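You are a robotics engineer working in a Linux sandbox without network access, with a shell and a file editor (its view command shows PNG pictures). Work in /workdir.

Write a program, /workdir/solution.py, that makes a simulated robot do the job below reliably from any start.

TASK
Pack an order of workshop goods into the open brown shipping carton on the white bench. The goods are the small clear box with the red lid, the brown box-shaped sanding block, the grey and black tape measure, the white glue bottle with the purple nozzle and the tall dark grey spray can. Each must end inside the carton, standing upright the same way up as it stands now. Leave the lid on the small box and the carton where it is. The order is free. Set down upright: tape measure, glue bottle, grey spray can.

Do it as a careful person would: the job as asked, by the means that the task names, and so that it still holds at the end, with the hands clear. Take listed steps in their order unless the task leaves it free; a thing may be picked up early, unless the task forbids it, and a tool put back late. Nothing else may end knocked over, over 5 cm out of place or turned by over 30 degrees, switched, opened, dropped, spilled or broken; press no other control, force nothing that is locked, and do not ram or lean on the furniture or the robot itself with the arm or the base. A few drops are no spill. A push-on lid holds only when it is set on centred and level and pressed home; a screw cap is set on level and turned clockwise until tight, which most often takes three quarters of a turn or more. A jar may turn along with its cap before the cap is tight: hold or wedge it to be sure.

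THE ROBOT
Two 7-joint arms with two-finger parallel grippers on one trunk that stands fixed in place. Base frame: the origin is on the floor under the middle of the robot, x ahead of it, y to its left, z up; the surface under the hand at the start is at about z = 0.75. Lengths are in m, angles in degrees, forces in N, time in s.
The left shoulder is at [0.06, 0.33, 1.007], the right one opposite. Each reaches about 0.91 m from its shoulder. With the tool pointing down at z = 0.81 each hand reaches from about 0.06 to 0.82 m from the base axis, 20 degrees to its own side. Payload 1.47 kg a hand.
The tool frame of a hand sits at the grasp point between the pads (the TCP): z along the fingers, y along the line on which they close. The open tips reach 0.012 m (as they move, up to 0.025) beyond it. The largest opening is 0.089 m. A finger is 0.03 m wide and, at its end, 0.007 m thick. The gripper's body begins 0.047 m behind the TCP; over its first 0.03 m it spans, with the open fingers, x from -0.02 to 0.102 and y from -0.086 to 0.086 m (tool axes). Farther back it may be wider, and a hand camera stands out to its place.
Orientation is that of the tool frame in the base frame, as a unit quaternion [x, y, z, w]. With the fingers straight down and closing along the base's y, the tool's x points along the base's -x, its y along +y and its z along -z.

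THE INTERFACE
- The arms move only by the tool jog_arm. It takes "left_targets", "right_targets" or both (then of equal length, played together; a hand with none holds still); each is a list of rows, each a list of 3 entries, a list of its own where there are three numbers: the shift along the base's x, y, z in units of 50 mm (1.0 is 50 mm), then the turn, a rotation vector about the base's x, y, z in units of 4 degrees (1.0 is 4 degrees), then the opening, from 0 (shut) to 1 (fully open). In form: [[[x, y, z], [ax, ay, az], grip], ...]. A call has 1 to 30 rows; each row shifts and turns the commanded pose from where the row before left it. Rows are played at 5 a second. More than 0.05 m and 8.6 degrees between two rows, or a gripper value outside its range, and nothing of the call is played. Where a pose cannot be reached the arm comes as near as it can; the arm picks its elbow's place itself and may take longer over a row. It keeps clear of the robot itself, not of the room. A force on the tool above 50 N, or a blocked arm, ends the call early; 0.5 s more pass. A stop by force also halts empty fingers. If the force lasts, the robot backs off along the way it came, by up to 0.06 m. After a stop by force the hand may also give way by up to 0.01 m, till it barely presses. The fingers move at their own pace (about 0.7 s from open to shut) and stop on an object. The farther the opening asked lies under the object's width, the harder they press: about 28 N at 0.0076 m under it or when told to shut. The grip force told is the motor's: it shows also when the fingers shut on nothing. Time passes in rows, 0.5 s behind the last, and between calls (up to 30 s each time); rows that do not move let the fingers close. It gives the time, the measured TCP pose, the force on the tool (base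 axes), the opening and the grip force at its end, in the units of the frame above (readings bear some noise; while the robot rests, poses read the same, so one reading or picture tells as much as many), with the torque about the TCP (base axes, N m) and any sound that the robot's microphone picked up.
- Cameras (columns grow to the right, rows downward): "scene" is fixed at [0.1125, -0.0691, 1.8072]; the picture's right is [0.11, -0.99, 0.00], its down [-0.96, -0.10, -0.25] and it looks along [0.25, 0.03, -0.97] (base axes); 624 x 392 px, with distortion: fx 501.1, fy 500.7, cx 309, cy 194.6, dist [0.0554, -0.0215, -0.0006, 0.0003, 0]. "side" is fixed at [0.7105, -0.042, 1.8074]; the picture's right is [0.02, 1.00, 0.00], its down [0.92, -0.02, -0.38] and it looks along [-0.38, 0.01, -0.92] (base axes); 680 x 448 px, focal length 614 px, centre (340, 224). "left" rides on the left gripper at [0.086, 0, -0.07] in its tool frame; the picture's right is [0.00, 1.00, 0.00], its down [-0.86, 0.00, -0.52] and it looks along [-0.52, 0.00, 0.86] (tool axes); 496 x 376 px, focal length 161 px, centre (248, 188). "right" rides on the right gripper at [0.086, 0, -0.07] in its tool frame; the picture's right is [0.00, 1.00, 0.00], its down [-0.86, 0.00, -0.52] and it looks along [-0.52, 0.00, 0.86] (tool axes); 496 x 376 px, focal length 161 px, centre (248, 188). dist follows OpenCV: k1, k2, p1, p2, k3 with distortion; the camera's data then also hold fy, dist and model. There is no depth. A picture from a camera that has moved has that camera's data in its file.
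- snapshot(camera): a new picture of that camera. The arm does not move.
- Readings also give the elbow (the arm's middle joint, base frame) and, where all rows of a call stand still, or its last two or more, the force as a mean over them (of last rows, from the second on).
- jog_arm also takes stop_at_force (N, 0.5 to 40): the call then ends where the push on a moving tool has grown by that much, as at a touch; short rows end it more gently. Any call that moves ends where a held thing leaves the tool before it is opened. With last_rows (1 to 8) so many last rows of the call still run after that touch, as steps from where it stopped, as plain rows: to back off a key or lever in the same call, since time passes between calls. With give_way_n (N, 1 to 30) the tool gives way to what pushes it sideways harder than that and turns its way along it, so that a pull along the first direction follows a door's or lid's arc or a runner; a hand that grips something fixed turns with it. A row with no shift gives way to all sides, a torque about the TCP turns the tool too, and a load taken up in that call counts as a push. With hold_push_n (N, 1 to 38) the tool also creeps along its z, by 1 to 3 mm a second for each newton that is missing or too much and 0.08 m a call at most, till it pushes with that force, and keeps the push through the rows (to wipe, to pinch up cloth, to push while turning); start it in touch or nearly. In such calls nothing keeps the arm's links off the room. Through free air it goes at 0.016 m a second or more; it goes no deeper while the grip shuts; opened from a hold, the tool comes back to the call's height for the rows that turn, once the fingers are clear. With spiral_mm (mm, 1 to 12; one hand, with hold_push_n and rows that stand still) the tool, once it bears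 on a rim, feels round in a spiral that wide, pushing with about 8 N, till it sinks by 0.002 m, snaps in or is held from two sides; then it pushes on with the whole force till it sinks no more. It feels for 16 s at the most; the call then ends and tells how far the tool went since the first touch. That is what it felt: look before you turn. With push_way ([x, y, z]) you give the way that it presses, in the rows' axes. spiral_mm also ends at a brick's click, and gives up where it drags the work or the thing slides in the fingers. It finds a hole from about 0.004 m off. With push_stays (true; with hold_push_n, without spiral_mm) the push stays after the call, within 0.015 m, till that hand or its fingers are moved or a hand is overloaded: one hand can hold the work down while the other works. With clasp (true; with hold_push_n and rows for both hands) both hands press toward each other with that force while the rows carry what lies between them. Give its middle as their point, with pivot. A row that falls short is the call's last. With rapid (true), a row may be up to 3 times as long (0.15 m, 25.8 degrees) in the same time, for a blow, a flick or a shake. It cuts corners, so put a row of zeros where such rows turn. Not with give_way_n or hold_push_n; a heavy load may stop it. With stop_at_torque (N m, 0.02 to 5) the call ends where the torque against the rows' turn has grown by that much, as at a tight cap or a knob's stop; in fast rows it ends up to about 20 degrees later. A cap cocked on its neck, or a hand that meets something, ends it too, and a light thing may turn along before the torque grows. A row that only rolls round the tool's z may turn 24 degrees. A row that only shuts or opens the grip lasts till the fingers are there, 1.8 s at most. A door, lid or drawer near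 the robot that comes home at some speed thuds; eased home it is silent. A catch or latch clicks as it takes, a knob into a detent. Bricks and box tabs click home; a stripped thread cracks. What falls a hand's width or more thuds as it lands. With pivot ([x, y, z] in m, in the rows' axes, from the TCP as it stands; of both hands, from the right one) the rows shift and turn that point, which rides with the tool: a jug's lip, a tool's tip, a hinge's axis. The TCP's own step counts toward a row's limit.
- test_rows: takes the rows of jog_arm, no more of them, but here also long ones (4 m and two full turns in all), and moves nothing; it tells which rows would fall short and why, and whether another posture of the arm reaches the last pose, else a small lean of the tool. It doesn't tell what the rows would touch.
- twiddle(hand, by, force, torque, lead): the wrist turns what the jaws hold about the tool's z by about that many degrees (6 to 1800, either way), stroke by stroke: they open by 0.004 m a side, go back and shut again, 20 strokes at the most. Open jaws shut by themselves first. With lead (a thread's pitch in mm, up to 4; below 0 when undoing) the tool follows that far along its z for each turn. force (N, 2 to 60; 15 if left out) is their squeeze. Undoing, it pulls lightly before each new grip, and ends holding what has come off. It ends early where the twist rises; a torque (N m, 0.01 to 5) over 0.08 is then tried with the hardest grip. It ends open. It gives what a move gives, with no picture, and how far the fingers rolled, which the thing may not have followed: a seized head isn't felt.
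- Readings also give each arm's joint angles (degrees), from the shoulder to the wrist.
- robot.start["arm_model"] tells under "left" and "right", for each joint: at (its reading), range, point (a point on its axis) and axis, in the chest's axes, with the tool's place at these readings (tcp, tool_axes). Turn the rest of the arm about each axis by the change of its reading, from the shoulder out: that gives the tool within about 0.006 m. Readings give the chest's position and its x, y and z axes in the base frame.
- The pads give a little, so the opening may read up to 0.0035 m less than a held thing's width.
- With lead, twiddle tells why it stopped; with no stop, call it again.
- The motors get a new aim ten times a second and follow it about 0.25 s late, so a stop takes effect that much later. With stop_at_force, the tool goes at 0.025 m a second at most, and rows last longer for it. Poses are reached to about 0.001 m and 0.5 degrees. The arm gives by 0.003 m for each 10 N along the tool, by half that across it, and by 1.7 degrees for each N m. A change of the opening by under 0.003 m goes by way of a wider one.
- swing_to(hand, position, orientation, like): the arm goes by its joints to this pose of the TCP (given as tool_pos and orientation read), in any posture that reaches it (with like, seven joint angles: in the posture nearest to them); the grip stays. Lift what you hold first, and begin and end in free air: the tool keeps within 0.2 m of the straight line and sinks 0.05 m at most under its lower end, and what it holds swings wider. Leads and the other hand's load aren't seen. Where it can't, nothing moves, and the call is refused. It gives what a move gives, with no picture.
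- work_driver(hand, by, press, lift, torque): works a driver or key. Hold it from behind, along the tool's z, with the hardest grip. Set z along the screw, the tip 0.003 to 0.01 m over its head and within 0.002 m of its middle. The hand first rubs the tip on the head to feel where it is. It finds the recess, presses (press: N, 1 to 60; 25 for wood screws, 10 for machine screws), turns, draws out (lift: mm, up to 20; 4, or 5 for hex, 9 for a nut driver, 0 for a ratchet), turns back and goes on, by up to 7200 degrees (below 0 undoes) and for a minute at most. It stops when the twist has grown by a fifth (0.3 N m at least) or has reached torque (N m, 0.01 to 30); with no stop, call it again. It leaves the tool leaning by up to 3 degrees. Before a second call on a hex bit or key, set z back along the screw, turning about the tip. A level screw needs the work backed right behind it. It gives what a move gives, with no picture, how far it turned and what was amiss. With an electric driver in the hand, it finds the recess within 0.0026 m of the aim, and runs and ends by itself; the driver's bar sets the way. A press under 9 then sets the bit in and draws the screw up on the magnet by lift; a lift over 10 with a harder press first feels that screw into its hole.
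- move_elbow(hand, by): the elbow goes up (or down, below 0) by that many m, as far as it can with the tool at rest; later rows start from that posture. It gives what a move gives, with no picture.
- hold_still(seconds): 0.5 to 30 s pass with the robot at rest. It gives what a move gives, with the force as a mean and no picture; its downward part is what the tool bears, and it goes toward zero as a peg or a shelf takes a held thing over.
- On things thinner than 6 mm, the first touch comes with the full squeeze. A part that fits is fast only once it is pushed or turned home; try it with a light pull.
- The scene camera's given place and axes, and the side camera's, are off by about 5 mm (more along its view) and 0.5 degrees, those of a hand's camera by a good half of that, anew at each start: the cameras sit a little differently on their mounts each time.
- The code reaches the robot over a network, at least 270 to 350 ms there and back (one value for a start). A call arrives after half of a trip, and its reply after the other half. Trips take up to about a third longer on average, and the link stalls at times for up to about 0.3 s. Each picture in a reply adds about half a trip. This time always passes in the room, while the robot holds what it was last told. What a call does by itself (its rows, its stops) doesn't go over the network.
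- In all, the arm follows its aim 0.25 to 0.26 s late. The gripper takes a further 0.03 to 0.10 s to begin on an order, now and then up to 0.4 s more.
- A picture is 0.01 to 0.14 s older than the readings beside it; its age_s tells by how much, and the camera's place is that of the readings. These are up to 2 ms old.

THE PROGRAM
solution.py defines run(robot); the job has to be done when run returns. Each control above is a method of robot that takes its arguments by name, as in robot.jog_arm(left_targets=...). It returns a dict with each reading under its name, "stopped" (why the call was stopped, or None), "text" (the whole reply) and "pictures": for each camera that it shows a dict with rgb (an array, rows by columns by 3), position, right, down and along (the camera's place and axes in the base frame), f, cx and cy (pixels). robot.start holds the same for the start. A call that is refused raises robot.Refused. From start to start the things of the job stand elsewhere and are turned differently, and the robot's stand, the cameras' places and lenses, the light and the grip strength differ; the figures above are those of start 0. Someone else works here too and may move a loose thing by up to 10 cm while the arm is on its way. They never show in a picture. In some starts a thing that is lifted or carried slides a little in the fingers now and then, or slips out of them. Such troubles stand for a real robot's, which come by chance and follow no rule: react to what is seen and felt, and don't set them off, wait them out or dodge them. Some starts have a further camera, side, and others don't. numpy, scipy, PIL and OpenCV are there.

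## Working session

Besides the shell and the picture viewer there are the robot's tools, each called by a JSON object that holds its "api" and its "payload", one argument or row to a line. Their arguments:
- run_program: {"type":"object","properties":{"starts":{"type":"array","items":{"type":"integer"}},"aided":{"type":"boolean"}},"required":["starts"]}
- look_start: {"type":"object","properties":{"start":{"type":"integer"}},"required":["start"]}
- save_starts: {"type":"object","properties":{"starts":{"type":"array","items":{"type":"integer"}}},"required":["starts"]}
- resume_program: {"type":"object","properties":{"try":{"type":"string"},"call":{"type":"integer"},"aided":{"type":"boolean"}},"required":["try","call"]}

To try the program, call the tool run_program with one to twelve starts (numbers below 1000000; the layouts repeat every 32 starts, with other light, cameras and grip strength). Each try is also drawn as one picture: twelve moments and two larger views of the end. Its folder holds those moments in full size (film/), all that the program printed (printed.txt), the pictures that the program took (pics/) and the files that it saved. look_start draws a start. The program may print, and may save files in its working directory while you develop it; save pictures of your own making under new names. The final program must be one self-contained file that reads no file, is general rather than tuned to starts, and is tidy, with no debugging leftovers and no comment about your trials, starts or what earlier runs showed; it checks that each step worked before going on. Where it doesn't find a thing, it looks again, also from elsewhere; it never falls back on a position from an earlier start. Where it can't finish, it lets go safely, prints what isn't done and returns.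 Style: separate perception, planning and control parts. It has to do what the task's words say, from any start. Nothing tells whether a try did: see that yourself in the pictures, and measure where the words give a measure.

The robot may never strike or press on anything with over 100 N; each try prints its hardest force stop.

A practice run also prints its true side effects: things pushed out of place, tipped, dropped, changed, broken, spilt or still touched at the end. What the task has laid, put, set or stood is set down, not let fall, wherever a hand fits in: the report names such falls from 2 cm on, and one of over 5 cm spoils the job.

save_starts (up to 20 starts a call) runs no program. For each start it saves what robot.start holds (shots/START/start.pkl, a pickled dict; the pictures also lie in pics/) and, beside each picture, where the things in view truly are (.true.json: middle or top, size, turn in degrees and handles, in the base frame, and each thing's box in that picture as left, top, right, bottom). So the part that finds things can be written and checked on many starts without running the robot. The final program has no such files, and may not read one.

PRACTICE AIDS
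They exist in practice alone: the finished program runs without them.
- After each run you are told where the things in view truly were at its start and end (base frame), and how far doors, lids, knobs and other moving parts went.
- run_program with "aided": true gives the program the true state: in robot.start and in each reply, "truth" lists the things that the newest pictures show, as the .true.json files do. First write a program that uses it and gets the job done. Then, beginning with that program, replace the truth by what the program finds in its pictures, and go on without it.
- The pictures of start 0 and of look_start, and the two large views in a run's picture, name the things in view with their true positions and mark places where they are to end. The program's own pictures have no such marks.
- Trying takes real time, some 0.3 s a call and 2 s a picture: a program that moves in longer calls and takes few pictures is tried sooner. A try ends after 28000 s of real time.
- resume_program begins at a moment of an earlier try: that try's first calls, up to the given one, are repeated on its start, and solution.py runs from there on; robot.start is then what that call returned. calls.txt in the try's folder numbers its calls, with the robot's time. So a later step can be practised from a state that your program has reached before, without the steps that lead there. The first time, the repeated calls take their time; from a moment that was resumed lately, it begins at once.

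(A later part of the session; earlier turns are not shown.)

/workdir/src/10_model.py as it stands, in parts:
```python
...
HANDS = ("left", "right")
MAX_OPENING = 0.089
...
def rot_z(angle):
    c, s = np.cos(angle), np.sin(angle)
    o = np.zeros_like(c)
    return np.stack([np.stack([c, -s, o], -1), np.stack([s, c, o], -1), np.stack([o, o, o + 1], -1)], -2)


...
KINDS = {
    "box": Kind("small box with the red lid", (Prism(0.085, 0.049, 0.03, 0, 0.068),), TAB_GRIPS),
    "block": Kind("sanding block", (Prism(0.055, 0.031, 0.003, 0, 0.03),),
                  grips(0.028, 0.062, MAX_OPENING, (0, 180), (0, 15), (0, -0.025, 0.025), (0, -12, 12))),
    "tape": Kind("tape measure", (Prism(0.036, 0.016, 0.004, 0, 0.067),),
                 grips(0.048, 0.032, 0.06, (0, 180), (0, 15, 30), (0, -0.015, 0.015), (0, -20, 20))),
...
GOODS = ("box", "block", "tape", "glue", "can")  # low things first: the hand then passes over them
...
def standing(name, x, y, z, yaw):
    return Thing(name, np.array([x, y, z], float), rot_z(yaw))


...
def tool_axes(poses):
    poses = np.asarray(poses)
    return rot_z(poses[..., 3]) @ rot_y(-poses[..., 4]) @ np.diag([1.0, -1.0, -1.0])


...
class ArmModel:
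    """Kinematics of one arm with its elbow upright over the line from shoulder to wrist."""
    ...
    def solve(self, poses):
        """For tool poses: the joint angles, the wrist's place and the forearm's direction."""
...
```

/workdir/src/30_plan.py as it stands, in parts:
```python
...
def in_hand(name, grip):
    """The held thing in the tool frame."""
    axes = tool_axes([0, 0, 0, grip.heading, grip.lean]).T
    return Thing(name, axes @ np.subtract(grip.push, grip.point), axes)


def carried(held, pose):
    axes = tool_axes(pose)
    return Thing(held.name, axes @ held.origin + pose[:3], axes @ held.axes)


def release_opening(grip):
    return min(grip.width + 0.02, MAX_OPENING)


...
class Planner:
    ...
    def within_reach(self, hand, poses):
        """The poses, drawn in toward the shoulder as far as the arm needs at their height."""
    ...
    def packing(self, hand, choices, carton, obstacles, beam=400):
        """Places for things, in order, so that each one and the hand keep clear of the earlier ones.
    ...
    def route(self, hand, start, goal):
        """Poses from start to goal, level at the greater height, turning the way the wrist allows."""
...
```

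```bash
cd /workdir; ls runs/004_start27 runs/004_start27/pics runs/010_start0/pics| head -60; cat runs/010_start0/calls.txt | head -20; cat dev/e7.py; cat runs/004_start27/pics/$(ls runs/004_start27/pics | grep right.json | tail -1)
```

```text
runs/004_start27:
calls.txt
film
film.png
pics
printed.txt
solution.py

runs/004_start27/pics:
000_left.json
000_left.png
000_right.json
000_right.png
000_scene.json
000_scene.png
000_side.json
000_side.png
003_right.json
003_right.png
007_right.json
007_right.png
008_scene.json
008_scene.png
012_right.json
012_right.png
014_side.json
014_side.png
019_right.json
019_right.png
020_side.json
020_side.png
021_scene.json
021_scene.png

runs/010_start0/pics:
000_left.json
000_left.png
000_right.json
000_right.png
000_scene.json
000_scene.png
000_side.json
000_side.png
005_side.json
005_side.png
008_side.json
008_side.png
010_side.json
010_side.png
018_left.json
018_left.png
021_left.json
021_left.png
023_left.json
023_left.png
026_left.json
026_left.png
028_left.json
028_left.png
033_left.json
1 2.3 s jog_arm
2 5.9 s swing_to
3 9.3 s swing_to
4 9.6 s snapshot
5 11.2 s jog_arm
6 11.5 s snapshot
7 15.1 s jog_arm
8 15.4 s snapshot
9 18.6 s swing_to
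10 22.2 s swing_to
11 23.8 s jog_arm
12 25.6 s jog_arm
13 27.2 s jog_arm
14 27.5 s snapshot
15 29.8 s jog_arm
16 30.1 s snapshot
17 31.5 s jog_arm
18 31.8 s snapshot
19 35.5 s jog_arm
20 35.8 s snapshot
def run(robot):
    b=B(robot)
    b.go2({'left':([0.35,0.4,1.2],None,1),'right':([0.39,-0.25,1.25],None,1)})
    swing(b,'left',[0.3,0.55,1.15],down(180))
    cam=robot.start['pictures']['side'];al=np.array(cam['along']);rt=np.array(cam['right']);dn=np.array(cam['down'])
    p=np.array(cam['position'])+0.62*al+0.17*rt
    swing(b,'right',p,frame(rt,-al));b.snap('side')
    b.go('right',p,frame(rt,-al),g=0.6);b.snap('side')
    b.go('right',p,frame(rt,dn),g=0.3);b.snap('side')
    swing(b,'right',[0.3,-0.5,1.2],down(180))
    # low views of the goods
    R=frame([-1,-0.3,-1.2],[1,0.3,0])
    swing(b,'left',[0.5,0.42,1.1],down(-90))
    R=frame([0,-1,-1],[0,1,0])
    b.go('left',[0.40,0.42,1.05],down(-90))
    b.go('left',[0.50,0.25,1.05],down(-90))
    b.go('left',[0.52,0.22,0.90],down(-90));b.snap('left')
    R=frame([-0.4,-1,-1.1],[0,1,0])
    b.go('left',[0.51,0.19,0.88],R);b.snap('left')
    b.go('left',[0.51,0.19,0.81],R);b.snap('left')
    R=frame([-1,-0.1,-1.6],[1,0,0])
    b.go('left',[0.51,0.19,0.88],R);b.snap('left')
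    b.go('left',[0.48,0.22,0.93],frame([-1,0.4,-1.6],[1,-0.4,0]));b.snap('left')
    b.go('left',[0.48,0.22,1.1],down(180))
    b.go('left',[0.48,0.0,1.15],down(180))
    b.go('left',[0.48,-0.05,1.15],frame([0.2,-0.5,-0.86],[0.4,-1,0]));b.snap('left')
{"position": [0.5265, -0.4092, 0.8124], "right": [-0.0027, -1.0, -0.0013], "down": [-0.5345, 0.0003, 0.8451], "along": [-0.8451, 0.003, -0.5345], "f": 160.7, "cx": 248.0, "cy": 188.0, "age_s": 0.043}
```

```bash
cd /workdir; cat > src/40_control.py <<'EOF'


# ======================================================================================
# Control
# ======================================================================================

FAST, CAREFUL, CREEP = 0.044, 0.028, 0.0016  # the length of a row
MAX_TURN = np.radians(7.5)
TOUCH_FORCE = 3.0


class Body:
    """Moves the two hands along tool poses and keeps the newest readings."""

    def __init__(self, robot):
        self.robot, self.reading = robot, robot.start
        self.opening = {hand: MAX_OPENING for hand in HANDS}

    def frame(self, hand):
        axes = Rotation.from_quat(self.reading[f"{hand}_orientation"]).as_matrix()
        return np.array(self.reading[f"{hand}_tool_pos"]), axes

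    def pose(self, hand):
        position, axes = self.frame(hand)
        heading = np.arctan2(axes[0, 1], -axes[1, 1])
        return np.r_[position, heading, np.arctan2(axes[2, 0], axes[:, 0] @ rot_z(heading)[:, 0])]

    def width(self, hand):
        return self.reading[f"{hand}_width"]

    def joints(self, hand):
        return np.radians(self.reading[f"{hand}_joint angles"])

    def play(self, hand, steps, **options):
        """Plays steps (shift, turn) and returns why the robot stopped early, or None."""
        grip = float(np.clip(self.opening[hand] / MAX_OPENING, 0, 1))
        rows = [[(shift / 0.05).tolist(), (np.degrees(turn) / 4).tolist(), grip] for shift, turn in steps]
        for first in range(0, len(rows), 30):
            self.reading = self.robot.jog_arm(**{f"{hand}_targets": rows[first:first + 30]}, **options)
            if self.reading["stopped"]:
                break
        return self.reading["stopped"]

    def follow(self, hand, poses, pace=FAST, **options):
        """Moves through the poses, with a gentle start and end."""
        path = np.vstack([self.pose(hand), poses])
        path[:, 3] = np.unwrap(path[:, 3])
        change = np.diff(path, axis=0)
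        turn_pace = MAX_TURN * max(pace / FAST, 0.5)
        effort = np.maximum(np.linalg.norm(change[:, :3], axis=1) / pace, np.hypot(*change[:, 3:].T) / turn_pace)
        effort = np.r_[0, np.cumsum(effort + 1e-6)]
        shares = np.r_[0.3, 0.7, np.ones(max(int(np.ceil(effort[-1])) - 2, 0)), 0.7, 0.3]
        marks = np.cumsum(shares) / shares.sum() * effort[-1]
        samples = np.stack([np.interp(marks, effort, column) for column in path.T], -1)
        position, axes = self.frame(hand)
        shifts = np.diff(np.vstack([position, samples[:, :3]]), axis=0)
        frames = Rotation.from_matrix(np.concatenate([axes[None], tool_axes(samples)]))
        return self.play(hand, zip(shifts, (frames[1:] * frames[:-1].inv()).as_rotvec()), **options)

    def feel(self, hand, poses, pace=0.005):
        """Moves slowly through the poses and tells whether something stopped the hand."""
        return self.follow(hand, poses, pace, stop_at_force=TOUCH_FORCE) is not None

    def set_opening(self, hand, opening):
        self.opening[hand] = opening
        return self.play(hand, [(np.zeros(3), np.zeros(3))] * 2)

    def swing(self, hand, pose, joints):
        """Takes the arm by its joints to a pose and posture; tells whether it could."""
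        try:
            self.reading = self.robot.swing_to(
                hand=hand, position=pose[:3].tolist(), like=np.degrees(joints).tolist(),
                orientation=Rotation.from_matrix(tool_axes(pose)).as_quat().tolist())
        except self.robot.Refused:
            return False
        return not self.reading["stopped"]
EOF
cat > dev/job1.py <<'EOF'

import pickle,time
np.set_printoptions(precision=3,suppress=True,linewidth=200)
NM={'peg box':'box','sanding block':'block','tape measure':'tape','glue bottle':'glue','grey primer can':'can','carton':'carton'}
PARK={'left':np.array([0.3,0.6,1.15,0.,0]),'right':np.array([0.3,-0.6,1.15,0.,0])}
SURVEY={'left':np.array([0.4,0.22,1.15,0.,0.35]),'right':np.array([0.4,-0.22,1.15,0.,0.35])}
def classes(gs):
    d={}
    for g in gs: d.setdefault((round(g.lean,3),tuple(np.round(rot_z(-g.heading)@np.array(g.point),4)+0)),g)
    return list(d.values())
class J:
    def __init__(s,robot):
        s.r=robot;s.b=Body(robot);s.arms={h:ArmModel(robot.start,h) for h in HANDS};s.p=Planner(s.arms);s.W={};s.T={};s.log=[]
        s.cams=[c for c in('scene','side') if c in robot.start['pictures']]
        s.take(robot.start)
    def take(s,r):
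        for t in r['truth']:
            if t['name'] in NM:
                n=NM[t['name']];c=t.get('centre',t.get('top'));s.T[n]=t
                s.W[n]=standing(n,c[0],c[1],0.75 if n=='carton' else c[2]-KINDS[n].height/2+(0.004 if n=='box' else 0),np.radians(t['yaw']))
    def snap(s,c,tag):
        r=s.r.snapshot(camera=c);s.take(r)
        s.log.append(dict(cam=c,tag=tag,pic=r['pictures'][c],truth=r['truth'],reading={k:v for k,v in s.b.reading.items() if k not in('pictures','truth','text')}))
    def say(s,h,*a):
        r=s.b.reading;print('%.0f'%r['time'],*a,s.b.pose(h),'w',r[h+'_width'],'gf',r[h+'_gripper_force'],'F',r[h+'_force'],r['stopped'] or '',[k for k in r if 'reach' in k] or '')
    def tr(s,n): t=s.T[n];return (t['centre'],t['yaw'],t['tilt'])
    def go(s,h,goal,pace=FAST):
        return s.b.follow(h,s.p.route(h,s.b.pose(h),goal)[1:],pace)
    def run(s):
        b=s.b
        for h in HANDS:
            p=b.pose(h);p[2]=max(p[2],1.15);b.follow(h,[p])
            print(b.swing(h,PARK[h],s.arms[h].solve(PARK[h])[0]),np.degrees(b.joints(h)),np.degrees(s.arms[h].solve(PARK[h])[0]))
        for c in s.cams: s.snap(c,'park')
        for h in HANDS:
            s.go(h,SURVEY[h]);s.snap(h,'survey')
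            if h=='left': s.go(h,PARK[h])
        todo=list(GOODS);done=[];h='right'
        while todo:
            W=s.W
            for n in todo:
                picks=s.p.picks(h,W[n],[W[k] for k in W if k!=n])
                if picks: break
            else: print('no pick',todo);break
            rest=[k for k in todo if k!=n]
            later=[(k,classes([m.grip for m in s.p.picks(h,W[k],[W['carton']])] or KINDS[k].grips)) for k in rest]
            good=[m for m in picks if m.room>min(picks[0].room,0.018)-0.003]
            plan=s.p.packing(h,[(n,classes([m.grip for m in good]))]+later,W['carton'],[W[k] for k in done])
            if not plan: print('no place',n);break
            pick=[m for m in good if m.grip is plan[0].grip][0];put=plan[0];g=pick.grip
            print('==',n,g,'room',pick.room,[round(m.room,3) for m in plan])
            b.opening[h]=g.opening
            top=pick.column[-1].copy();cur=b.pose(h)
            high=max(top[2],cur[2]);cur[2]=high;t2=top.copy();t2[2]=high
            b.follow(h,np.vstack([s.p.within_reach(h,cur[None]),s.p.route(h,cur,t2)[1:-1],top]));s.say(h,'hover')
            before=W[n];s.snap(h,'hover '+n);s.snap('scene','hover '+n)
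            if np.linalg.norm(W[n].origin-before.origin)>0.004: print('MOVED',n,before.origin,W[n].origin);continue
            b.follow(h,pick.column[2:-1][::-1],CAREFUL);s.snap(h,'near '+n)
            if np.linalg.norm(W[n].origin-before.origin)>0.004: print('MOVED2',n,before.origin,W[n].origin);b.follow(h,pick.column[2:]);continue
            b.feel(h,pick.column[:2][::-1]);s.say(h,'down');s.snap(h,'at '+n)
            if np.linalg.norm(W[n].origin-before.origin)>0.004: print('MOVED3',n,before.origin,W[n].origin);b.follow(h,pick.column[1:]);continue
            b.set_opening(h,0);s.say(h,'shut')
            st=b.follow(h,pick.column[1:],CAREFUL);s.snap(h,'lifted '+n);s.say(h,'lifted',s.tr(n))
            for c in s.cams: s.snap(c,'lifted '+n)
            if not st:
                cur=b.pose(h);top=put.column[-1]
                st=s.go(h,top,CAREFUL);s.snap(h,'over '+n);s.say(h,'over',s.tr(n),carried(in_hand(n,g),b.pose(h)).middle)
            if not st:
                col=put.column[::-1].copy();col[-1,2]+=0.012
                st=b.feel(h,col[1:],0.01);s.say(h,'low')
                if not st:
                    low=put.column[0].copy();low[2]-=0.012;st=not b.feel(h,[low],CREEP);s.say(h,'touch',put.column[0])
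                s.snap(h,'set '+n);print(s.tr(n))
                if not st:
                    b.set_opening(h,release_opening(g));b.follow(h,put.column[1:],CAREFUL);s.snap(h,'placed '+n);s.say(h,'up',s.tr(n),put.thing.origin)
                    todo.remove(n);done.append(n);continue
            print('TROUBLE');s.snap(h,'trouble')
            for c in s.cams: s.snap(c,'trouble')
            print(s.tr(n));break
        s.go(h,PARK[h])
        for c in s.cams: s.snap(c,'end')
def run(robot):
    j=J(robot)
    try: j.run()
    finally: pickle.dump(dict(log=j.log,start=robot.start),open('log.pkl','wb'))
EOF
cat src/10_model.py src/30_plan.py src/40_control.py dev/job1.py > solution.py
```

```text
(no output)
```

{"api": "run_program", "payload": {
  "starts": [0],
  "aided": true
}}

```text
start 0: the program ran to its end; ended at 284 s after 127 calls; force stops 0; side effects: none; picture: runs/011_start0/film.png
truly, at the start (base frame, m): peg box middle [0.35, -0.34, 0.78], turned -90.0 degrees; carton top [0.594, -0.203, 0.756], turned 92.0 degrees; sanding block middle [0.353, -0.14, 0.765], turned 138.0 degrees; tape measure middle [0.484, 0.075, 0.783], turned -174.0 degrees; glue bottle middle [0.409, 0.128, 0.837], turned -90.0 degrees; grey primer can middle [0.371, 0.274, 0.857], turned 56.0 degrees; lid middle [0.35, -0.34, 0.809], turned -90.0 degrees; open cardboard box middle [0.597, -0.201, 0.86], turned 92.0 degrees; measuring jug middle [0.685, 0.24, 0.822], turned -30.0 degrees; latex dish middle [0.7, 0.065, 0.775], turned -90.0 degrees; tiny coir wisp middle [0.266, -0.448, 0.754]
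truly, at the end (base frame, m): peg box middle [0.559, -0.261, 0.786], turned 77.0 degrees; sanding block middle [0.615, -0.118, 0.771], turned -58.0 degrees; tape measure middle [0.659, -0.285, 0.789], turned -28.0 degrees; glue bottle middle [0.529, -0.121, 0.843], turned -73.0 degrees; grey primer can middle [0.669, -0.216, 0.863], turned -28.0 degrees; narrow coir offcut middle [0.305, -0.682, 0.753], its own corners [[0.263, -0.677, 0.753], [0.275, -0.709, 0.753], [0.343, -0.685, 0.753], [0.339, -0.658, 0.753]], 100% lying open; pointed coir offcut middle [0.267, -0.682, 0.751], its own corners [[0.189, -0.684, 0.751], [0.189, -0.69, 0.751], [0.347, -0.683, 0.751], [0.342, -0.654, 0.751]], 100% lying open; tiny coir wisp middle [0.266, -0.448, 0.754]; pale coir ply middle [0.415, -0.529, 0.752], its own corners [[0.246, -0.465, 0.752], [0.249, -0.564, 0.752], [0.582, -0.626, 0.752], [0.587, -0.443, 0.752]], 100% lying open; long coir sheet middle [0.425, -0.529, 0.751], its own corners [[0.226, -0.464, 0.751], [0.228, -0.564, 0.751], [0.622, -0.626, 0.751], [0.629, -0.446, 0.751]], 100% lying open; coir fluff middle [0.237, -0.783, 0.758]; shaggy coir mat middle [0.367, -0.768, 0.751], its own corners [[0.171, -0.732, 0.748], [0.178, -0.805, 0.749], [0.558, -0.811, 0.752], [0.563, -0.726, 0.752]], 100% lying open
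(3.9269908169872414), lean=np.float64(0.2617993877991494), width=0.03, opening=0.064, push=(0.0, 0.0, 0.0), askew=np.float64(0.0), cost=0.00075) room 0.025 [np.float64(0.018), np.float64(0.022)]
200 hover [0.409 0.126 1.155 2.358 0.262] w 0.0633 gf 0.1 F [0.7, -0.2, 0.2]  
208 down [0.41  0.129 0.906 2.358 0.263] w 0.0633 gf 0.1 F [0.1, -0.3, -0.7]  
210 shut [0.41  0.129 0.906 2.358 0.263] w 0.0293 gf 27.6 F [-0.3, 0.3, 0.7]  
213 lifted ([0.409, 0.128, 1.087], -90.0, 0) [0.409 0.128 1.155 2.358 0.256] w 0.0293 gf 27.7 F [-0.1, 0.3, -2.1]  
218 over ([0.529, -0.121, 1.087], -74.0, 0) [ 0.529 -0.122  1.089] [ 0.529 -0.122  1.156  2.648  0.264] w 0.0293 gf 27.7 F [-0.7, -0.3, -2.5]  
228 low [ 0.53  -0.121  0.922  2.657  0.264] w 0.0293 gf 27.0 F [0.2, -0.4, -2.8]  
231 touch [ 0.53  -0.121  0.911  2.653  0.262] [ 0.53  -0.121  0.912  2.657  0.264] w 0.0293 gf 28.0 F [-0.3, -0.3, -3.1] stopped in row 11 (right hand): the force on the tool changed by as much as was asked; the commanded pose now lies on the row's line, as far along as the tool got 
([0.53, -0.121, 0.844], -73.0, 0)
236 up ([0.529, -0.121, 0.843], -73.0, 0) [ 0.53  -0.121  0.756] [ 0.529 -0.122  1.154  2.656  0.261] w 0.0496 gf 0.1 F [0.2, 0.2, 0.2]  
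== can Grip(point=(0, 0.0, 0.182), heading=np.float64(0.5235987755982988), lean=np.float64(0.2617993877991494), width=0.052, opening=0.085, push=(0.0, 0.0, 0.0), askew=np.float64(0.0), cost=0.00075) room 0.025 [np.float64(0.022)]
240 hover [0.347 0.231 1.182 1.492 0.257] w 0.0849 gf 0.0 F [-0.1, -0.3, -0.3]  
249 down [0.37  0.274 0.931 1.502 0.262] w 0.0849 gf 0.1 F [-0.3, 0.3, -0.6]  
251 shut [0.37  0.274 0.932 1.502 0.265] w 0.0513 gf 27.8 F [0.6, 0.5, 1.0]  
254 lifted ([0.347, 0.23, 1.107], 56.0, 1) [0.346 0.231 1.181 1.505 0.254] w 0.0513 gf 28.3 F [0.5, 0.6, -2.1]  
260 over ([0.668, -0.214, 1.107], -28.0, 1) [ 0.668 -0.213  1.107] [ 0.668 -0.213  1.182  0.036  0.265] w 0.0513 gf 28.0 F [0.3, 0.1, -3.0]  
271 low [ 0.668 -0.214  0.948  0.033  0.263] w 0.0513 gf 27.8 F [-0.4, -0.2, -3.5]  
274 touch [ 0.668 -0.214  0.938  6.318  0.262] [ 0.668 -0.214  0.938  0.033  0.263] w 0.0513 gf 27.7 F [0.6, 0.7, -1.8] stopped in row 11 (right hand): the force on the tool changed by as much as was asked; the commanded pose now lies on the row's line, as far along as the tool got 
([0.669, -0.215, 0.864], -28.0, 1)
279 up ([0.669, -0.216, 0.863], -28.0, 0) [ 0.668 -0.214  0.756] [ 0.667 -0.215  1.181  0.033  0.263] w 0.072 gf 0.1 F [-0.4, -0.1, 0.2]
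```

View /workdir/runs/011_start0/film.png

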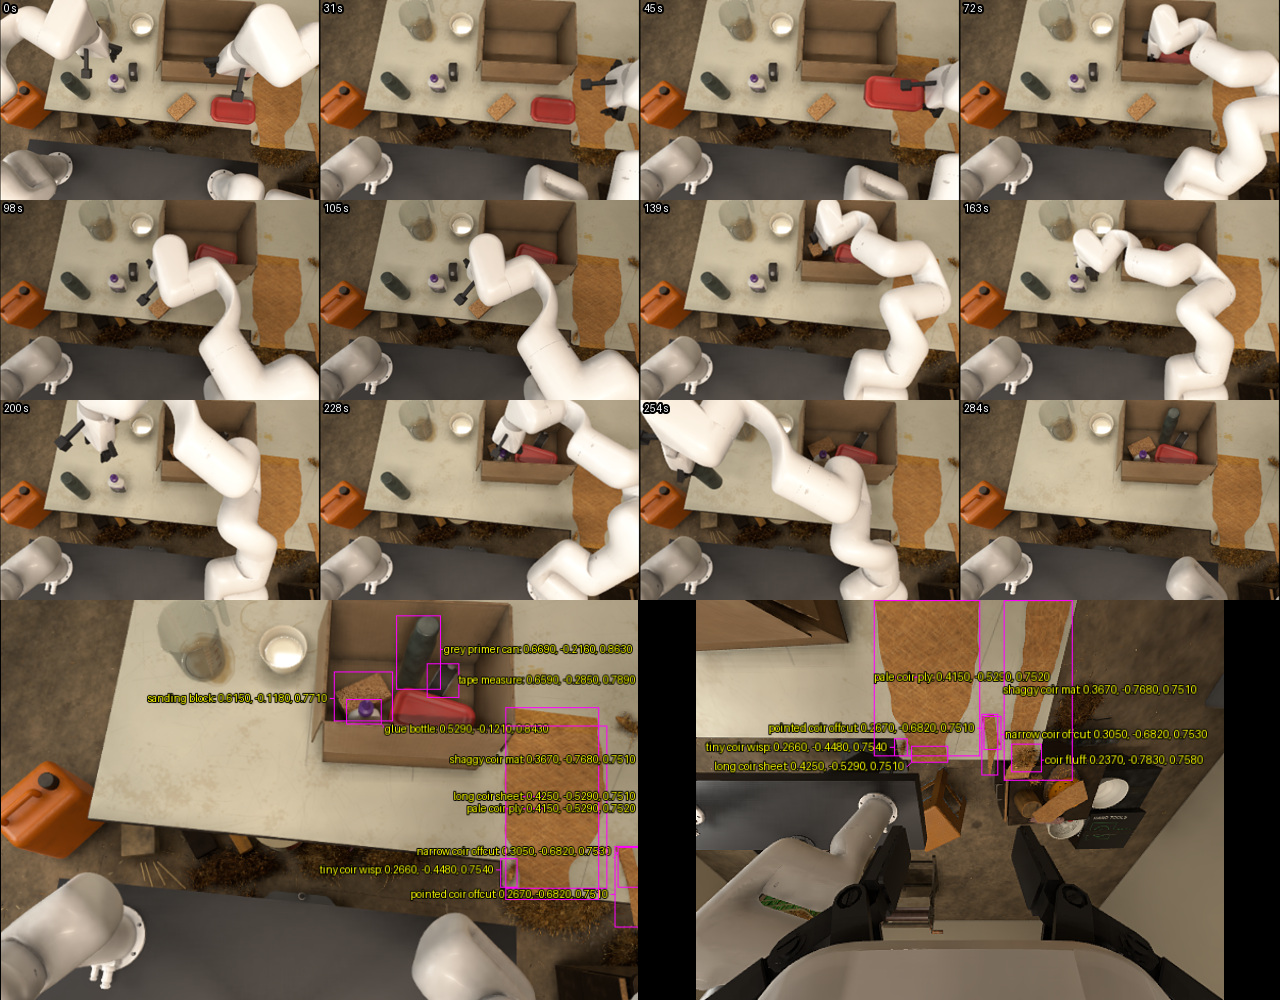

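```bash
cd /workdir; head -32 runs/011_start0/printed.txt | cut -c1-210; ls runs/011_start0
```

```text
True [-46.6 -20.3  -1.6 106.9  -0.2  93.3 -47.9] [-48.387 -20.314  -0.    107.089  -0.     93.224 -48.387]
True [-46.6 -20.3  -1.4 107.   -0.4  93.2 -47.9] [-48.369 -20.32   -0.    107.118   0.     93.202 -48.369]
== box Grip(point=(0.088, 0.0, 0.06), heading=3.141592653589793, lean=0.0, width=0.05, opening=0.089, push=(-0.005, 0.0, 0.0), askew=0.0, cost=0.0) room 0.025 [np.float64(0.018), np.float64(0.008), np.float64(0
32 hover [ 0.351 -0.428  1.059  1.571  0.   ] w 0.0891 gf 0.1 F [-0.1, 0.5, 0.6]  
40 down [ 0.35  -0.429  0.81   1.571 -0.007] w 0.0891 gf 0.2 F [-0.4, -0.1, -0.1]  
42 shut [ 0.351 -0.429  0.81   1.571 -0.007] w 0.05 gf 27.4 F [-0.6, -0.2, 2.2]  
45 lifted ([0.349, -0.333, 1.031], -90.0, 0) [ 0.349 -0.427  1.06   1.571  0.001] w 0.05 gf 27.5 F [-0.4, -0.4, -1.7]  
56 over ([0.558, -0.261, 1.031], 77.0, 0) [ 0.559 -0.26   1.033] [ 0.58  -0.17   1.059 -1.792 -0.002] w 0.05 gf 27.4 F [-0.7, -0.2, -1.4]  
67 low [ 0.58  -0.17   0.829 -1.802  0.003] w 0.05 gf 27.4 F [-0.9, 0.5, -1.2]  
70 touch [ 0.58  -0.17   0.816  4.485  0.   ] [ 0.58  -0.169  0.816 -1.802  0.005] w 0.05 gf 27.6 F [-0.1, -0.6, -1.0] stopped in row 12 (right hand): the force on the tool changed by as much as was asked; the 
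([0.559, -0.261, 0.787], 77.0, 0)
75 up ([0.559, -0.261, 0.786], 77.0, 0) [ 0.559 -0.26   0.756] [ 0.58  -0.17   1.06  -1.802 -0.002] w 0.0696 gf 0.0 F [-0.4, -0.3, 1.0]  
== block Grip(point=(0, 0.0, 0.028), heading=np.float64(0.0), lean=np.float64(0.0), width=0.062, opening=0.089, push=(0.0, 0.0, 0.0), askew=np.float64(0.0), cost=0.0) room 0.025 [np.float64(0.013), np.float64(0
87 hover [ 0.352 -0.14   1.028  2.413 -0.001] w 0.0888 gf 0.0 F [0.1, -0.7, 0.0]  
MOVED2 block [ 0.353 -0.14   0.75 ] [ 0.354 -0.072  0.75 ]
== block Grip(point=(0, 0.0, 0.028), heading=np.float64(0.0), lean=np.float64(0.0), width=0.062, opening=0.089, push=(0.0, 0.0, 0.0), askew=np.float64(0.0), cost=0.0) room 0.025 [np.float64(0.013), np.float64(0
98 hover [ 0.353 -0.071  1.028  2.422  0.   ] w 0.0888 gf 0.0 F [0.1, -0.7, -0.2]  
MOVED block [ 0.354 -0.072  0.75 ] [ 0.354 -0.063  0.75 ]
== block Grip(point=(0, 0.0, 0.028), heading=np.float64(0.0), lean=np.float64(0.0), width=0.062, opening=0.089, push=(0.0, 0.0, 0.0), askew=np.float64(0.0), cost=0.0) room 0.025 [np.float64(0.013), np.float64(0
104 hover [ 0.354 -0.063  1.028  2.429  0.002] w 0.0888 gf 0.1 F [-0.3, -0.1, 0.4]  
112 down [ 0.354 -0.063  0.778  2.42  -0.004] w 0.0888 gf 0.0 F [0.1, 0.6, -0.4]  
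114 shut [ 0.354 -0.063  0.779  2.42  -0.004] w 0.0618 gf 28.1 F [0.1, 0.0, 2.3]  
117 lifted ([0.353, -0.064, 1.014], 139.0, 0) [ 0.353 -0.064  1.028  2.429  0.001] w 0.0618 gf 27.5 F [0.3, -0.2, -0.7]  
129 over ([0.615, -0.118, 1.014], -58.0, 0) [ 0.615 -0.118  1.015] [ 0.615 -0.118  1.028 -1.009  0.   ] w 0.0618 gf 27.3 F [0.2, -0.6, 0.2]  
139 low [ 0.615 -0.118  0.797 -1.008  0.004] w 0.0618 gf 28.3 F [0.3, -0.7, -0.2]  
142 touch [ 0.616 -0.118  0.784  5.271  0.   ] [ 0.615 -0.118  0.785 -1.015  0.002] w 0.0618 gf 28.0 F [0.3, -0.9, 0.4] stopped in row 10 (right hand): the force on the tool changed by as much as was asked; the
([0.615, -0.118, 0.771], -58.0, 0)
147 up ([0.615, -0.118, 0.771], -58.0, 0) [ 0.616 -0.118  0.756] [ 0.616 -0.118  1.028 -1.015 -0.002] w 0.0823 gf 0.1 F [0.0, -0.8, -0.1]  
== tape Grip(point=(0, 0.0, 0.048), heading=np.float64(3.141592653589793), lean=np.float64(0.0), width=0.032, opening=0.06, push=(0.0, 0.0, 0.0), askew=np.float64(0.0), cost=0.0) room 0.020422609255528232 [np.f
153 hover [ 0.484  0.076  1.048  0.108 -0.004] w 0.0599 gf 0.1 F [-0.7, -0.4, 0.3]  
161 down [0.484 0.075 0.796 0.1   0.002] w 0.0599 gf 0.0 F [0.2, -0.6, 0.1]  
163 shut [0.484 0.075 0.797 0.1   0.002] w 0.0319 gf 28.1 F [0.1, -0.2, -0.2]  
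calls.txt
film
film.png
log.pkl
pics
printed.txt
solution.py
```

```bash
cd /workdir; python3 - <<'EOF'
s=open('dev/job1.py').read()
s=s.replace("import pickle,time\n","import pickle,time,builtins\nLOG=open('log.txt','w')\ndef print(*a): builtins.print(*a,file=LOG,flush=True)\n")
s=s.replace("print(s.tr(n));break","print(s.tr(n));tries+=1\n            if s.T[n]['tilt']>10 or tries>3 or b.width(h)>0.01: break\n            p=b.pose(h);p[2]=max(p[2],1.06);b.follow(h,[p])")
s=s.replace("todo=list(GOODS);","tries=0;todo=list(GOODS);")
s=s.replace("print('==',n,g,'room',pick.room,[round(m.room,3) for m in plan])","print('==',n,g.point,int(np.degrees(g.heading)),int(np.degrees(g.lean)),int(np.degrees(g.askew)),'room %.3f'%pick.room,np.array([m.room for m in plan]))")
s=s.replace("r['stopped'] or ''","(r['stopped'] or '')[:90]")
s=s.replace(";s.snap('scene','hover '+n)","").replace("            for c in s.cams: s.snap(c,'lifted '+n)\n","            s.snap('scene','lifted '+n)\n")
open('dev/job1.py','w').write(s)
EOF
cat src/10_model.py src/30_plan.py src/40_control.py dev/job1.py > solution.py
```

```text
(no output)
```

{"api": "run_program", "payload": {
  "starts": [1,5,9,11,16,17,22,28],
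  "aided": true
}}

```text
start 1: the program ran to its end; ended at 286 s after 124 calls; force stops 0; side effects: none; picture: runs/012_start1/film.png
truly, at the start (base frame, m): peg box middle [0.35, -0.29, 0.78], turned -90.0 degrees; carton top [0.62, -0.101, 0.756], turned -90.0 degrees; sanding block middle [0.379, -0.134, 0.765], turned -29.0 degrees; tape measure middle [0.405, 0.143, 0.783], turned -102.0 degrees; glue bottle middle [0.433, 0.255, 0.837], turned -175.0 degrees; grey primer can middle [0.35, 0.356, 0.857], turned -16.0 degrees; lid middle [0.35, -0.29, 0.809], turned -90.0 degrees; open cardboard box middle [0.617, -0.104, 0.86], turned -90.0 degrees; tiny coir wisp middle [0.266, -0.398, 0.754]; pale coir ply middle [0.415, -0.479, 0.752], its own corners [[0.246, -0.415, 0.752], [0.249, -0.514, 0.752], [0.582, -0.576, 0.752], [0.587, -0.393, 0.752]], 100% lying open; long coir sheet middle [0.425, -0.479, 0.751], its own corners [[0.226, -0.414, 0.751], [0.228, -0.514, 0.751], [0.622, -0.576, 0.751], [0.629, -0.396, 0.751]], 100% lying open
truly, at the end (base frame, m): peg box middle [0.584, -0.158, 0.786], turned 75.0 degrees; carton top [0.62, -0.101, 0.756], turned -90.0 degrees; sanding block middle [0.422, -0.204, 0.765], turned -27.0 degrees; tape measure middle [0.558, -0.002, 0.789], turned -45.0 degrees; glue bottle middle [0.683, -0.186, 0.843], turned 60.0 degrees; grey primer can middle [0.691, -0.102, 0.863], turned -100.0 degrees; narrow coir offcut middle [0.305, -0.632, 0.753], its own corners [[0.263, -0.627, 0.753], [0.275, -0.659, 0.753], [0.343, -0.635, 0.753], [0.339, -0.608, 0.753]], 100% lying open; pointed coir offcut middle [0.267, -0.632, 0.751], its own corners [[0.189, -0.634, 0.751], [0.189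, -0.64, 0.751], [0.347, -0.633, 0.751], [0.342, -0.604, 0.751]], 100% lying open; coir fluff middle [0.237, -0.733, 0.758]; shaggy coir mat middle [0.367, -0.718, 0.751], its own corners [[0.171, -0.682, 0.748], [0.178, -0.755, 0.749], [0.558, -0.761, 0.752], [0.563, -0.676, 0.752]], 100% lying open; pale coir ply middle [0.415, -0.479, 0.752], its own corners [[0.246, -0.415, 0.752], [0.249, -0.514, 0.752], [0.582, -0.576, 0.752], [0.587, -0.393, 0.752]], 100% lying open; long coir sheet middle [0.425, -0.479, 0.751], its own corners [[0.226, -0.414, 0.751], [0.228, -0.514, 0.751], [0.622, -0.576, 0.751], [0.629, -0.396, 0.751]], 100% lying open; tiny coir wisp middle [0.266, -0.398, 0.754]

start 5: the program ran to its end; ended at 171 s after 69 calls; force stops 0; side effects: carton was pushed out of place; sheath under was pushed out of place; tape measure is still touched; picture: runs/012_start5/film.png
truly, at the start (base frame, m): peg box middle [0.35, -0.34, 0.78], turned -90.0 degrees; carton top [0.67, -0.217, 0.756], turned -24.0 degrees; sanding block middle [0.343, -0.119, 0.765], turned -170.0 degrees; tape measure middle [0.35, -0.005, 0.783], turned 109.0 degrees; glue bottle middle [0.495, 0.133, 0.837], turned -114.0 degrees; grey primer can middle [0.41, 0.226, 0.857], turned -135.0 degrees; lid middle [0.35, -0.34, 0.809], turned -90.0 degrees; open cardboard box middle [0.671, -0.221, 0.86], turned -24.0 degrees; measuring jug middle [0.685, 0.24, 0.822], turned -30.0 degrees; tiny coir wisp middle [0.266, -0.448, 0.754]; pale coir ply middle [0.415, -0.529, 0.752], its own corners [[0.246, -0.465, 0.752], [0.249, -0.564, 0.752], [0.582, -0.626, 0.752], [0.587, -0.443, 0.752]], 100% lying open; long coir sheet middle [0.425, -0.529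, 0.751], its own corners [[0.226, -0.464, 0.751], [0.228, -0.564, 0.751], [0.622, -0.626, 0.751], [0.629, -0.446, 0.751]], 100% lying open; latex dish middle [0.7, 0.065, 0.775], turned -90.0 degrees
truly, at the end (base frame, m): peg box middle [0.632, -0.375, 0.786], turned 164.0 degrees; carton top [0.554, -0.389, 0.756], turned -32.0 degrees; sanding block middle [0.473, -0.365, 0.771], turned -6.0 degrees; tape measure middle [0.3, -0.6, 1.135], turned 0.0 degrees; glue bottle middle [0.495, 0.133, 0.837], turned -114.0 degrees; grey primer can middle [0.41, 0.226, 0.857], turned -135.0 degrees; narrow coir offcut middle [0.298, -0.685, 0.753], its own corners [[0.256, -0.682, 0.753], [0.269, -0.713, 0.753], [0.337, -0.686, 0.753], [0.331, -0.659, 0.753]], 100% lying open; pointed coir offcut middle [0.261, -0.687, 0.751], its own corners [[0.183, -0.692, 0.75], [0.182, -0.698, 0.75], [0.34, -0.684, 0.751], [0.334, -0.655, 0.751]], 100% lying open; pale coir ply middle [0.373, -0.56, 0.752], its own corners [[0.242, -0.437, 0.752], [0.206, -0.529, 0.752], [0.49, -0.714, 0.752], [0.566, -0.547, 0.752]], 100% lying open; long coir sheet middle [0.383, -0.564, 0.751], its own corners [[0.224, -0.428, 0.751], [0.187, -0.521, 0.75], [0.527, -0.729, 0.751], [0.598, -0.568, 0.751]], 100% lying open; tiny coir wisp middle [0.267, -0.441, 0.754]; coir fluff middle [0.237, -0.783, 0.758]; shaggy coir mat middle [0.367, -0.768, 0.751], its own corners [[0.171, -0.732, 0.748], [0.178, -0.805, 0.749], [0.558, -0.811, 0.752], [0.563, -0.726, 0.753]], 100% lying open; open cardboard box middle [0.554, -0.392, 0.86], turned -32.0 degrees

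start 9: the program ran to its end; ended at 206 s after 84 calls; force stops 0; side effects: glue tipped; picture: runs/012_start9/film.png
truly, at the start (base frame, m): peg box middle [0.35, -0.29, 0.78], turned -90.0 degrees; carton top [0.645, -0.142, 0.756], turned -180.0 degrees; sanding block middle [0.343, -0.121, 0.765], turned -140.0 degrees; tape measure middle [0.322, 0.046, 0.783], turned -166.0 degrees; glue bottle middle [0.433, 0.223, 0.837], turned 97.0 degrees; grey primer can middle [0.422, 0.324, 0.857], turned 147.0 degrees; lid middle [0.35, -0.29, 0.809], turned -90.0 degrees; open cardboard box middle [0.643, -0.139, 0.86], turned -180.0 degrees; tiny coir wisp middle [0.266, -0.398, 0.754]; pale coir ply middle [0.415, -0.479, 0.752], its own corners [[0.246, -0.415, 0.752], [0.249, -0.514, 0.752], [0.582, -0.576, 0.752], [0.587, -0.393, 0.752]], 100% lying open; long coir sheet middle [0.425, -0.479, 0.751], its own corners [[0.226, -0.414, 0.751], [0.228, -0.514, 0.751], [0.622, -0.576, 0.751], [0.629, -0.396, 0.751]], 100% lying open; measuring jug middle [0.685, 0.29, 0.822], turned -30.0 degrees
truly, at the end (base frame, m): peg box middle [0.702, -0.191, 0.786], turned -14.0 degrees; carton top [0.645, -0.142, 0.756], turned -180.0 degrees; sanding block middle [0.561, -0.105, 0.771], turned 135.0 degrees; tape measure middle [0.715, -0.082, 0.789], turned -105.0 degrees; glue bottle middle [0.518, 0.319, 0.771], turned 147.0 degrees; grey primer can middle [0.422, 0.324, 0.857], turned 147.0 degrees; narrow coir offcut middle [0.305, -0.632, 0.753], its own corners [[0.263, -0.627, 0.753], [0.275, -0.659, 0.753], [0.343, -0.635, 0.753], [0.339, -0.608, 0.753]], 100% lying open; pointed coir offcut middle [0.267, -0.632, 0.751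], its own corners [[0.189, -0.634, 0.751], [0.189, -0.64, 0.751], [0.347, -0.633, 0.751], [0.342, -0.604, 0.751]], 100% lying open; coir fluff middle [0.237, -0.733, 0.758]; shaggy coir mat middle [0.367, -0.718, 0.751], its own corners [[0.171, -0.682, 0.748], [0.178, -0.755, 0.749], [0.558, -0.761, 0.752], [0.563, -0.676, 0.752]], 100% lying open; pale coir ply middle [0.415, -0.479, 0.752], its own corners [[0.246, -0.415, 0.752], [0.249, -0.514, 0.752], [0.582, -0.576, 0.752], [0.587, -0.393, 0.752]], 100% lying open; long coir sheet middle [0.425, -0.479, 0.751], its own corners [[0.226, -0.414, 0.751], [0.228, -0.514, 0.751], [0.622, -0.576, 0.751], [0.629, -0.396, 0.751]], 100% lying open; tiny coir wisp middle [0.266, -0.398, 0.754]

start 11: the program ran to its end; ended at 73 s after 32 calls; force stops 0; side effects: carton was pushed out of place; peg box/cap is still touched; picture: runs/012_start11/film.png
truly, at the start (base frame, m): peg box middle [0.35, -0.39, 0.78], turned -90.0 degrees; carton top [0.694, -0.227, 0.756], turned -4.0 degrees; sanding block middle [0.33, -0.204, 0.765], turned 179.0 degrees; tape measure middle [0.349, -0.11, 0.783], turned 167.0 degrees; glue bottle middle [0.551, 0.039, 0.837], turned 48.0 degrees; grey primer can middle [0.426, 0.044, 0.857], turned -86.0 degrees; lid middle [0.35, -0.39, 0.809], turned -90.0 degrees; measuring jug middle [0.685, 0.19, 0.822], turned -30.0 degrees; latex dish middle [0.7, 0.015, 0.775], turned -90.0 degrees; open cardboard box middle [0.696, -0.23, 0.86], turned -4.0 degrees; tiny coir wisp middle [0.266, -0.498, 0.754]
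truly, at the end (base frame, m): peg box middle [0.394, -0.601, 1.12], turned -180.0 degrees; carton top [0.591, -0.371, 0.756], turned 31.0 degrees; sanding block middle [0.33, -0.204, 0.765], turned 179.0 degrees; tape measure middle [0.349, -0.11, 0.783], turned 167.0 degrees; glue bottle middle [0.551, 0.039, 0.837], turned 48.0 degrees; grey primer can middle [0.426, 0.044, 0.857], turned -86.0 degrees; lid middle [0.394, -0.601, 1.149], turned -180.0 degrees; tiny coir wisp middle [0.266, -0.498, 0.754]; pale coir ply middle [0.393, -0.619, 0.752], its own corners [[0.251, -0.509, 0.752], [0.224, -0.604, 0.752], [0.524, -0.762, 0.752], [0.584, -0.588, 0.752]], 100% lying open; narrow coir offcut middle [0.303, -0.733, 0.753], its own corners [[0.261, -0.729, 0.753], [0.272, -0.76, 0.753], [0.341, -0.737, 0.753], [0.337, -0.71, 0.753]], 100% lying open; long coir sheet middle [0.403, -0.622, 0.751], its own corners [[0.232, -0.502, 0.751], [0.204, -0.598, 0.75], [0.562, -0.774, 0.751], [0.622, -0.603, 0.751]], 100% lying open; pointed coir offcut middle [0.265, -0.734, 0.751], its own corners [[0.187, -0.735, 0.751], [0.186, -0.74, 0.751], [0.345, -0.735, 0.751], [0.34, -0.706, 0.751]], 100% lying open

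start 16: the program ran to its end; ended at 262 s after 107 calls; force stops 0; side effects: none; picture: runs/012_start16/film.png
truly, at the start (base frame, m): peg box middle [0.35, -0.24, 0.78], turned -90.0 degrees; carton top [0.62, -0.051, 0.756], turned -90.0 degrees; sanding block middle [0.399, -0.072, 0.765], turned -14.0 degrees; tape measure middle [0.331, 0.244, 0.783], turned 98.0 degrees; glue bottle middle [0.54, 0.231, 0.837], turned 79.0 degrees; grey primer can middle [0.347, 0.359, 0.857], turned 124.0 degrees; lid middle [0.35, -0.24, 0.809], turned -90.0 degrees; open cardboard box middle [0.617, -0.054, 0.86], turned -90.0 degrees; measuring jug middle [0.685, 0.34, 0.822], turned -30.0 degrees; latex dish middle [0.7, 0.166, 0.775], turned -90.0 degrees; tiny coir wisp middle [0.266, -0.348, 0.754]
truly, at the end (base frame, m): peg box middle [0.671, -0.108, 0.786], turned 105.0 degrees; carton top [0.62, -0.051, 0.756], turned -90.0 degrees; sanding block middle [0.595, 0.033, 0.771], turned 60.0 degrees; tape measure middle [0.572, -0.133, 0.789], turned -135.0 degrees; glue bottle middle [0.681, 0.034, 0.843], turned 45.0 degrees; grey primer can middle [0.559, -0.063, 0.863], turned 45.0 degrees; narrow coir offcut middle [0.305, -0.582, 0.753], its own corners [[0.263, -0.577, 0.753], [0.275, -0.609, 0.753], [0.343, -0.585, 0.753], [0.339, -0.558, 0.753]], 100% lying open; pointed coir offcut middle [0.267, -0.582, 0.751], its own corners [[0.189, -0.584, 0.751], [0.189, -0.59, 0.751], [0.347, -0.583, 0.751], [0.342, -0.554, 0.751]], 100% lying open; coir fluff middle [0.237, -0.683, 0.758]; shaggy coir mat middle [0.367, -0.668, 0.751], its own corners [[0.171, -0.632, 0.748], [0.178, -0.705, 0.749], [0.558, -0.711, 0.752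], [0.563, -0.626, 0.752]], 100% lying open

start 17: the program ran to its end; ended at 146 s after 63 calls; force stops 0; side effects: tape measure tipped; picture: runs/012_start17/film.png
truly, at the start (base frame, m): peg box middle [0.35, -0.34, 0.78], turned -90.0 degrees; carton top [0.719, -0.228, 0.756], turned 158.0 degrees; sanding block middle [0.409, -0.181, 0.765], turned 106.0 degrees; tape measure middle [0.373, -0.069, 0.783], turned 145.0 degrees; glue bottle middle [0.466, 0.357, 0.837], turned -58.0 degrees; grey primer can middle [0.455, 0.113, 0.857], turned 40.0 degrees; lid middle [0.35, -0.34, 0.809], turned -90.0 degrees; open cardboard box middle [0.718, -0.225, 0.86], turned 158.0 degrees; tiny coir wisp middle [0.266, -0.448, 0.754]; measuring jug middle [0.685, 0.24, 0.822], turned -30.0 degrees; latex dish middle [0.7, 0.065, 0.775], turned -90.0 degrees
truly, at the end (base frame, m): peg box middle [0.791, -0.203, 0.786], turned -7.0 degrees; sanding block middle [0.631, -0.218, 0.771], turned 128.0 degrees; tape measure middle [0.408, -0.021, 0.766], turned 152.0 degrees; glue bottle middle [0.466, 0.357, 0.837], turned -58.0 degrees; grey primer can middle [0.455, 0.113, 0.857], turned 40.0 degrees; narrow coir offcut middle [0.305, -0.682, 0.753], its own corners [[0.263, -0.677, 0.753], [0.275, -0.709, 0.753], [0.343, -0.685, 0.753], [0.339, -0.658, 0.753]], 100% lying open; pointed coir offcut middle [0.267, -0.682, 0.751], its own corners [[0.189, -0.684, 0.751], [0.189, -0.69, 0.751], [0.347, -0.683, 0.751], [0.342, -0.654, 0.751]], 100% lying open; pale coir ply middle [0.415, -0.529, 0.752], its own corners [[0.246, -0.465, 0.752], [0.249, -0.564, 0.752], [0.582, -0.626, 0.752], [0.587, -0.443, 0.752]], 100% lying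 open; tiny coir wisp middle [0.266, -0.448, 0.754]; long coir sheet middle [0.425, -0.529, 0.751], its own corners [[0.226, -0.464, 0.751], [0.228, -0.564, 0.751], [0.622, -0.626, 0.751], [0.629, -0.446, 0.751]], 100% lying open; coir fluff middle [0.237, -0.783, 0.758]; shaggy coir mat middle [0.367, -0.768, 0.751], its own corners [[0.171, -0.732, 0.748], [0.178, -0.805, 0.749], [0.558, -0.811, 0.752], [0.563, -0.726, 0.752]], 100% lying open

start 22: the program ran to its end; ended at 260 s after 107 calls; force stops 0; side effects: none; picture: runs/012_start22/film.png
truly, at the start (base frame, m): peg box middle [0.35, -0.34, 0.78], turned -90.0 degrees; carton top [0.62, -0.151, 0.756], turned -90.0 degrees; sanding block middle [0.39, -0.162, 0.765], turned 45.0 degrees; tape measure middle [0.399, -0.046, 0.783], turned -164.0 degrees; glue bottle middle [0.436, 0.163, 0.837], turned 33.0 degrees; grey primer can middle [0.437, 0.357, 0.857], turned 64.0 degrees; open cardboard box middle [0.617, -0.154, 0.86], turned -90.0 degrees; lid middle [0.35, -0.34, 0.809], turned -90.0 degrees; measuring jug middle [0.685, 0.24, 0.822], turned -30.0 degrees; latex dish middle [0.7, 0.066, 0.775], turned -90.0 degrees; tiny coir wisp middle [0.266, -0.448, 0.754]
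truly, at the end (base frame, m): peg box middle [0.582, -0.208, 0.786], turned 74.0 degrees; sanding block middle [0.644, -0.066, 0.771], turned 120.0 degrees; tape measure middle [0.682, -0.235, 0.789], turned 150.0 degrees; glue bottle middle [0.558, -0.08, 0.843], turned -150.0 degrees; grey primer can middle [0.692, -0.164, 0.863], turned -15.0 degrees; narrow coir offcut middle [0.305, -0.682, 0.753], its own corners [[0.263, -0.677, 0.753], [0.275, -0.709, 0.753], [0.343, -0.685, 0.753], [0.339, -0.658, 0.753]], 100% lying open; pointed coir offcut middle [0.267, -0.682, 0.751], its own corners [[0.189, -0.684, 0.751], [0.189, -0.69, 0.751], [0.347, -0.683, 0.751], [0.342, -0.654, 0.751]], 100% lying open; tiny coir wisp middle [0.266, -0.448, 0.754]; pale coir ply middle [0.415, -0.529, 0.752], its own corners [[0.246, -0.465, 0.752], [0.249, -0.564, 0.752], [0.582, -0.626, 0.752], [0.587, -0.443, 0.752]], 100% lying open; long coir sheet middle [0.425, -0.529, 0.751], its own corners [[0.226, -0.464, 0.751], [0.228, -0.564, 0.751], [0.622, -0.626, 0.751], [0.629, -0.446, 0.751]], 100% lying open; coir fluff middle [0.237, -0.783, 0.758]; shaggy coir mat middle [0.367, -0.768, 0.751], its own corners [[0.171, -0.732, 0.748], [0.178, -0.805, 0.749], [0.558, -0.811, 0.752], [0.563, -0.726, 0.752]], 100% lying open

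start 28: the program ran to its end; ended at 67 s after 31 calls; force stops 0; side effects: carton was pushed out of place; peg box/cap is still touched; picture: runs/012_start28/film.png
truly, at the start (base frame, m): peg box middle [0.35, -0.34, 0.78], turned -90.0 degrees; carton top [0.741, -0.213, 0.756], turned -87.0 degrees; sanding block middle [0.484, -0.197, 0.765], turned 85.0 degrees; tape measure middle [0.352, -0.071, 0.783], turned -4.0 degrees; glue bottle middle [0.385, 0.192, 0.837], turned 100.0 degrees; grey primer can middle [0.516, 0.042, 0.857], turned -69.0 degrees; open cardboard box middle [0.738, -0.215, 0.86], turned -87.0 degrees; lid middle [0.35, -0.34, 0.809], turned -90.0 degrees; long coir sheet middle [0.425, -0.529, 0.751], its own corners [[0.226, -0.464, 0.751], [0.228, -0.564, 0.751], [0.622, -0.626, 0.751], [0.629, -0.446, 0.751]], 100% lying open; pale coir ply middle [0.415, -0.529, 0.752], its own corners [[0.246, -0.465, 0.752], [0.249, -0.564, 0.752], [0.582, -0.626, 0.752], [0.587, -0.443, 0.752]], 100% lying open; tiny coir wisp middle [0.266, -0.448, 0.754]
truly, at the end (base frame, m): peg box middle [0.393, -0.601, 1.118], turned -180.0 degrees; carton top [0.609, -0.293, 0.756], turned -89.0 degrees; sanding block middle [0.45, -0.206, 0.765], turned 90.0 degrees; tape measure middle [0.352, -0.071, 0.783], turned -4.0 degrees; glue bottle middle [0.385, 0.192, 0.837], turned 100.0 degrees; grey primer can middle [0.516, 0.042, 0.857], turned -69.0 degrees; lid middle [0.393, -0.601, 1.147], turned -180.0 degrees; narrow coir offcut middle [0.305, -0.682, 0.753], its own corners [[0.263, -0.677, 0.753], [0.275, -0.709, 0.753], [0.343, -0.685, 0.753], [0.339, -0.658, 0.753]], 100% lying open; pointed coir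 offcut middle [0.267, -0.682, 0.751], its own corners [[0.189, -0.684, 0.751], [0.189, -0.69, 0.751], [0.347, -0.683, 0.751], [0.342, -0.654, 0.751]], 100% lying open; pale coir ply middle [0.402, -0.549, 0.752], its own corners [[0.236, -0.48, 0.752], [0.235, -0.579, 0.752], [0.565, -0.653, 0.752], [0.578, -0.469, 0.752]], 100% lying open; long coir sheet middle [0.412, -0.55, 0.751], its own corners [[0.216, -0.478, 0.751], [0.214, -0.578, 0.751], [0.605, -0.654, 0.751], [0.619, -0.474, 0.751]], 100% lying open; tiny coir wisp middle [0.266, -0.448, 0.754]; shaggy coir mat middle [0.367, -0.768, 0.751], its own corners [[0.171, -0.732, 0.748], [0.179, -0.805, 0.749], [0.558, -0.811, 0.752], [0.563, -0.726, 0.752]], 100% lying open
```

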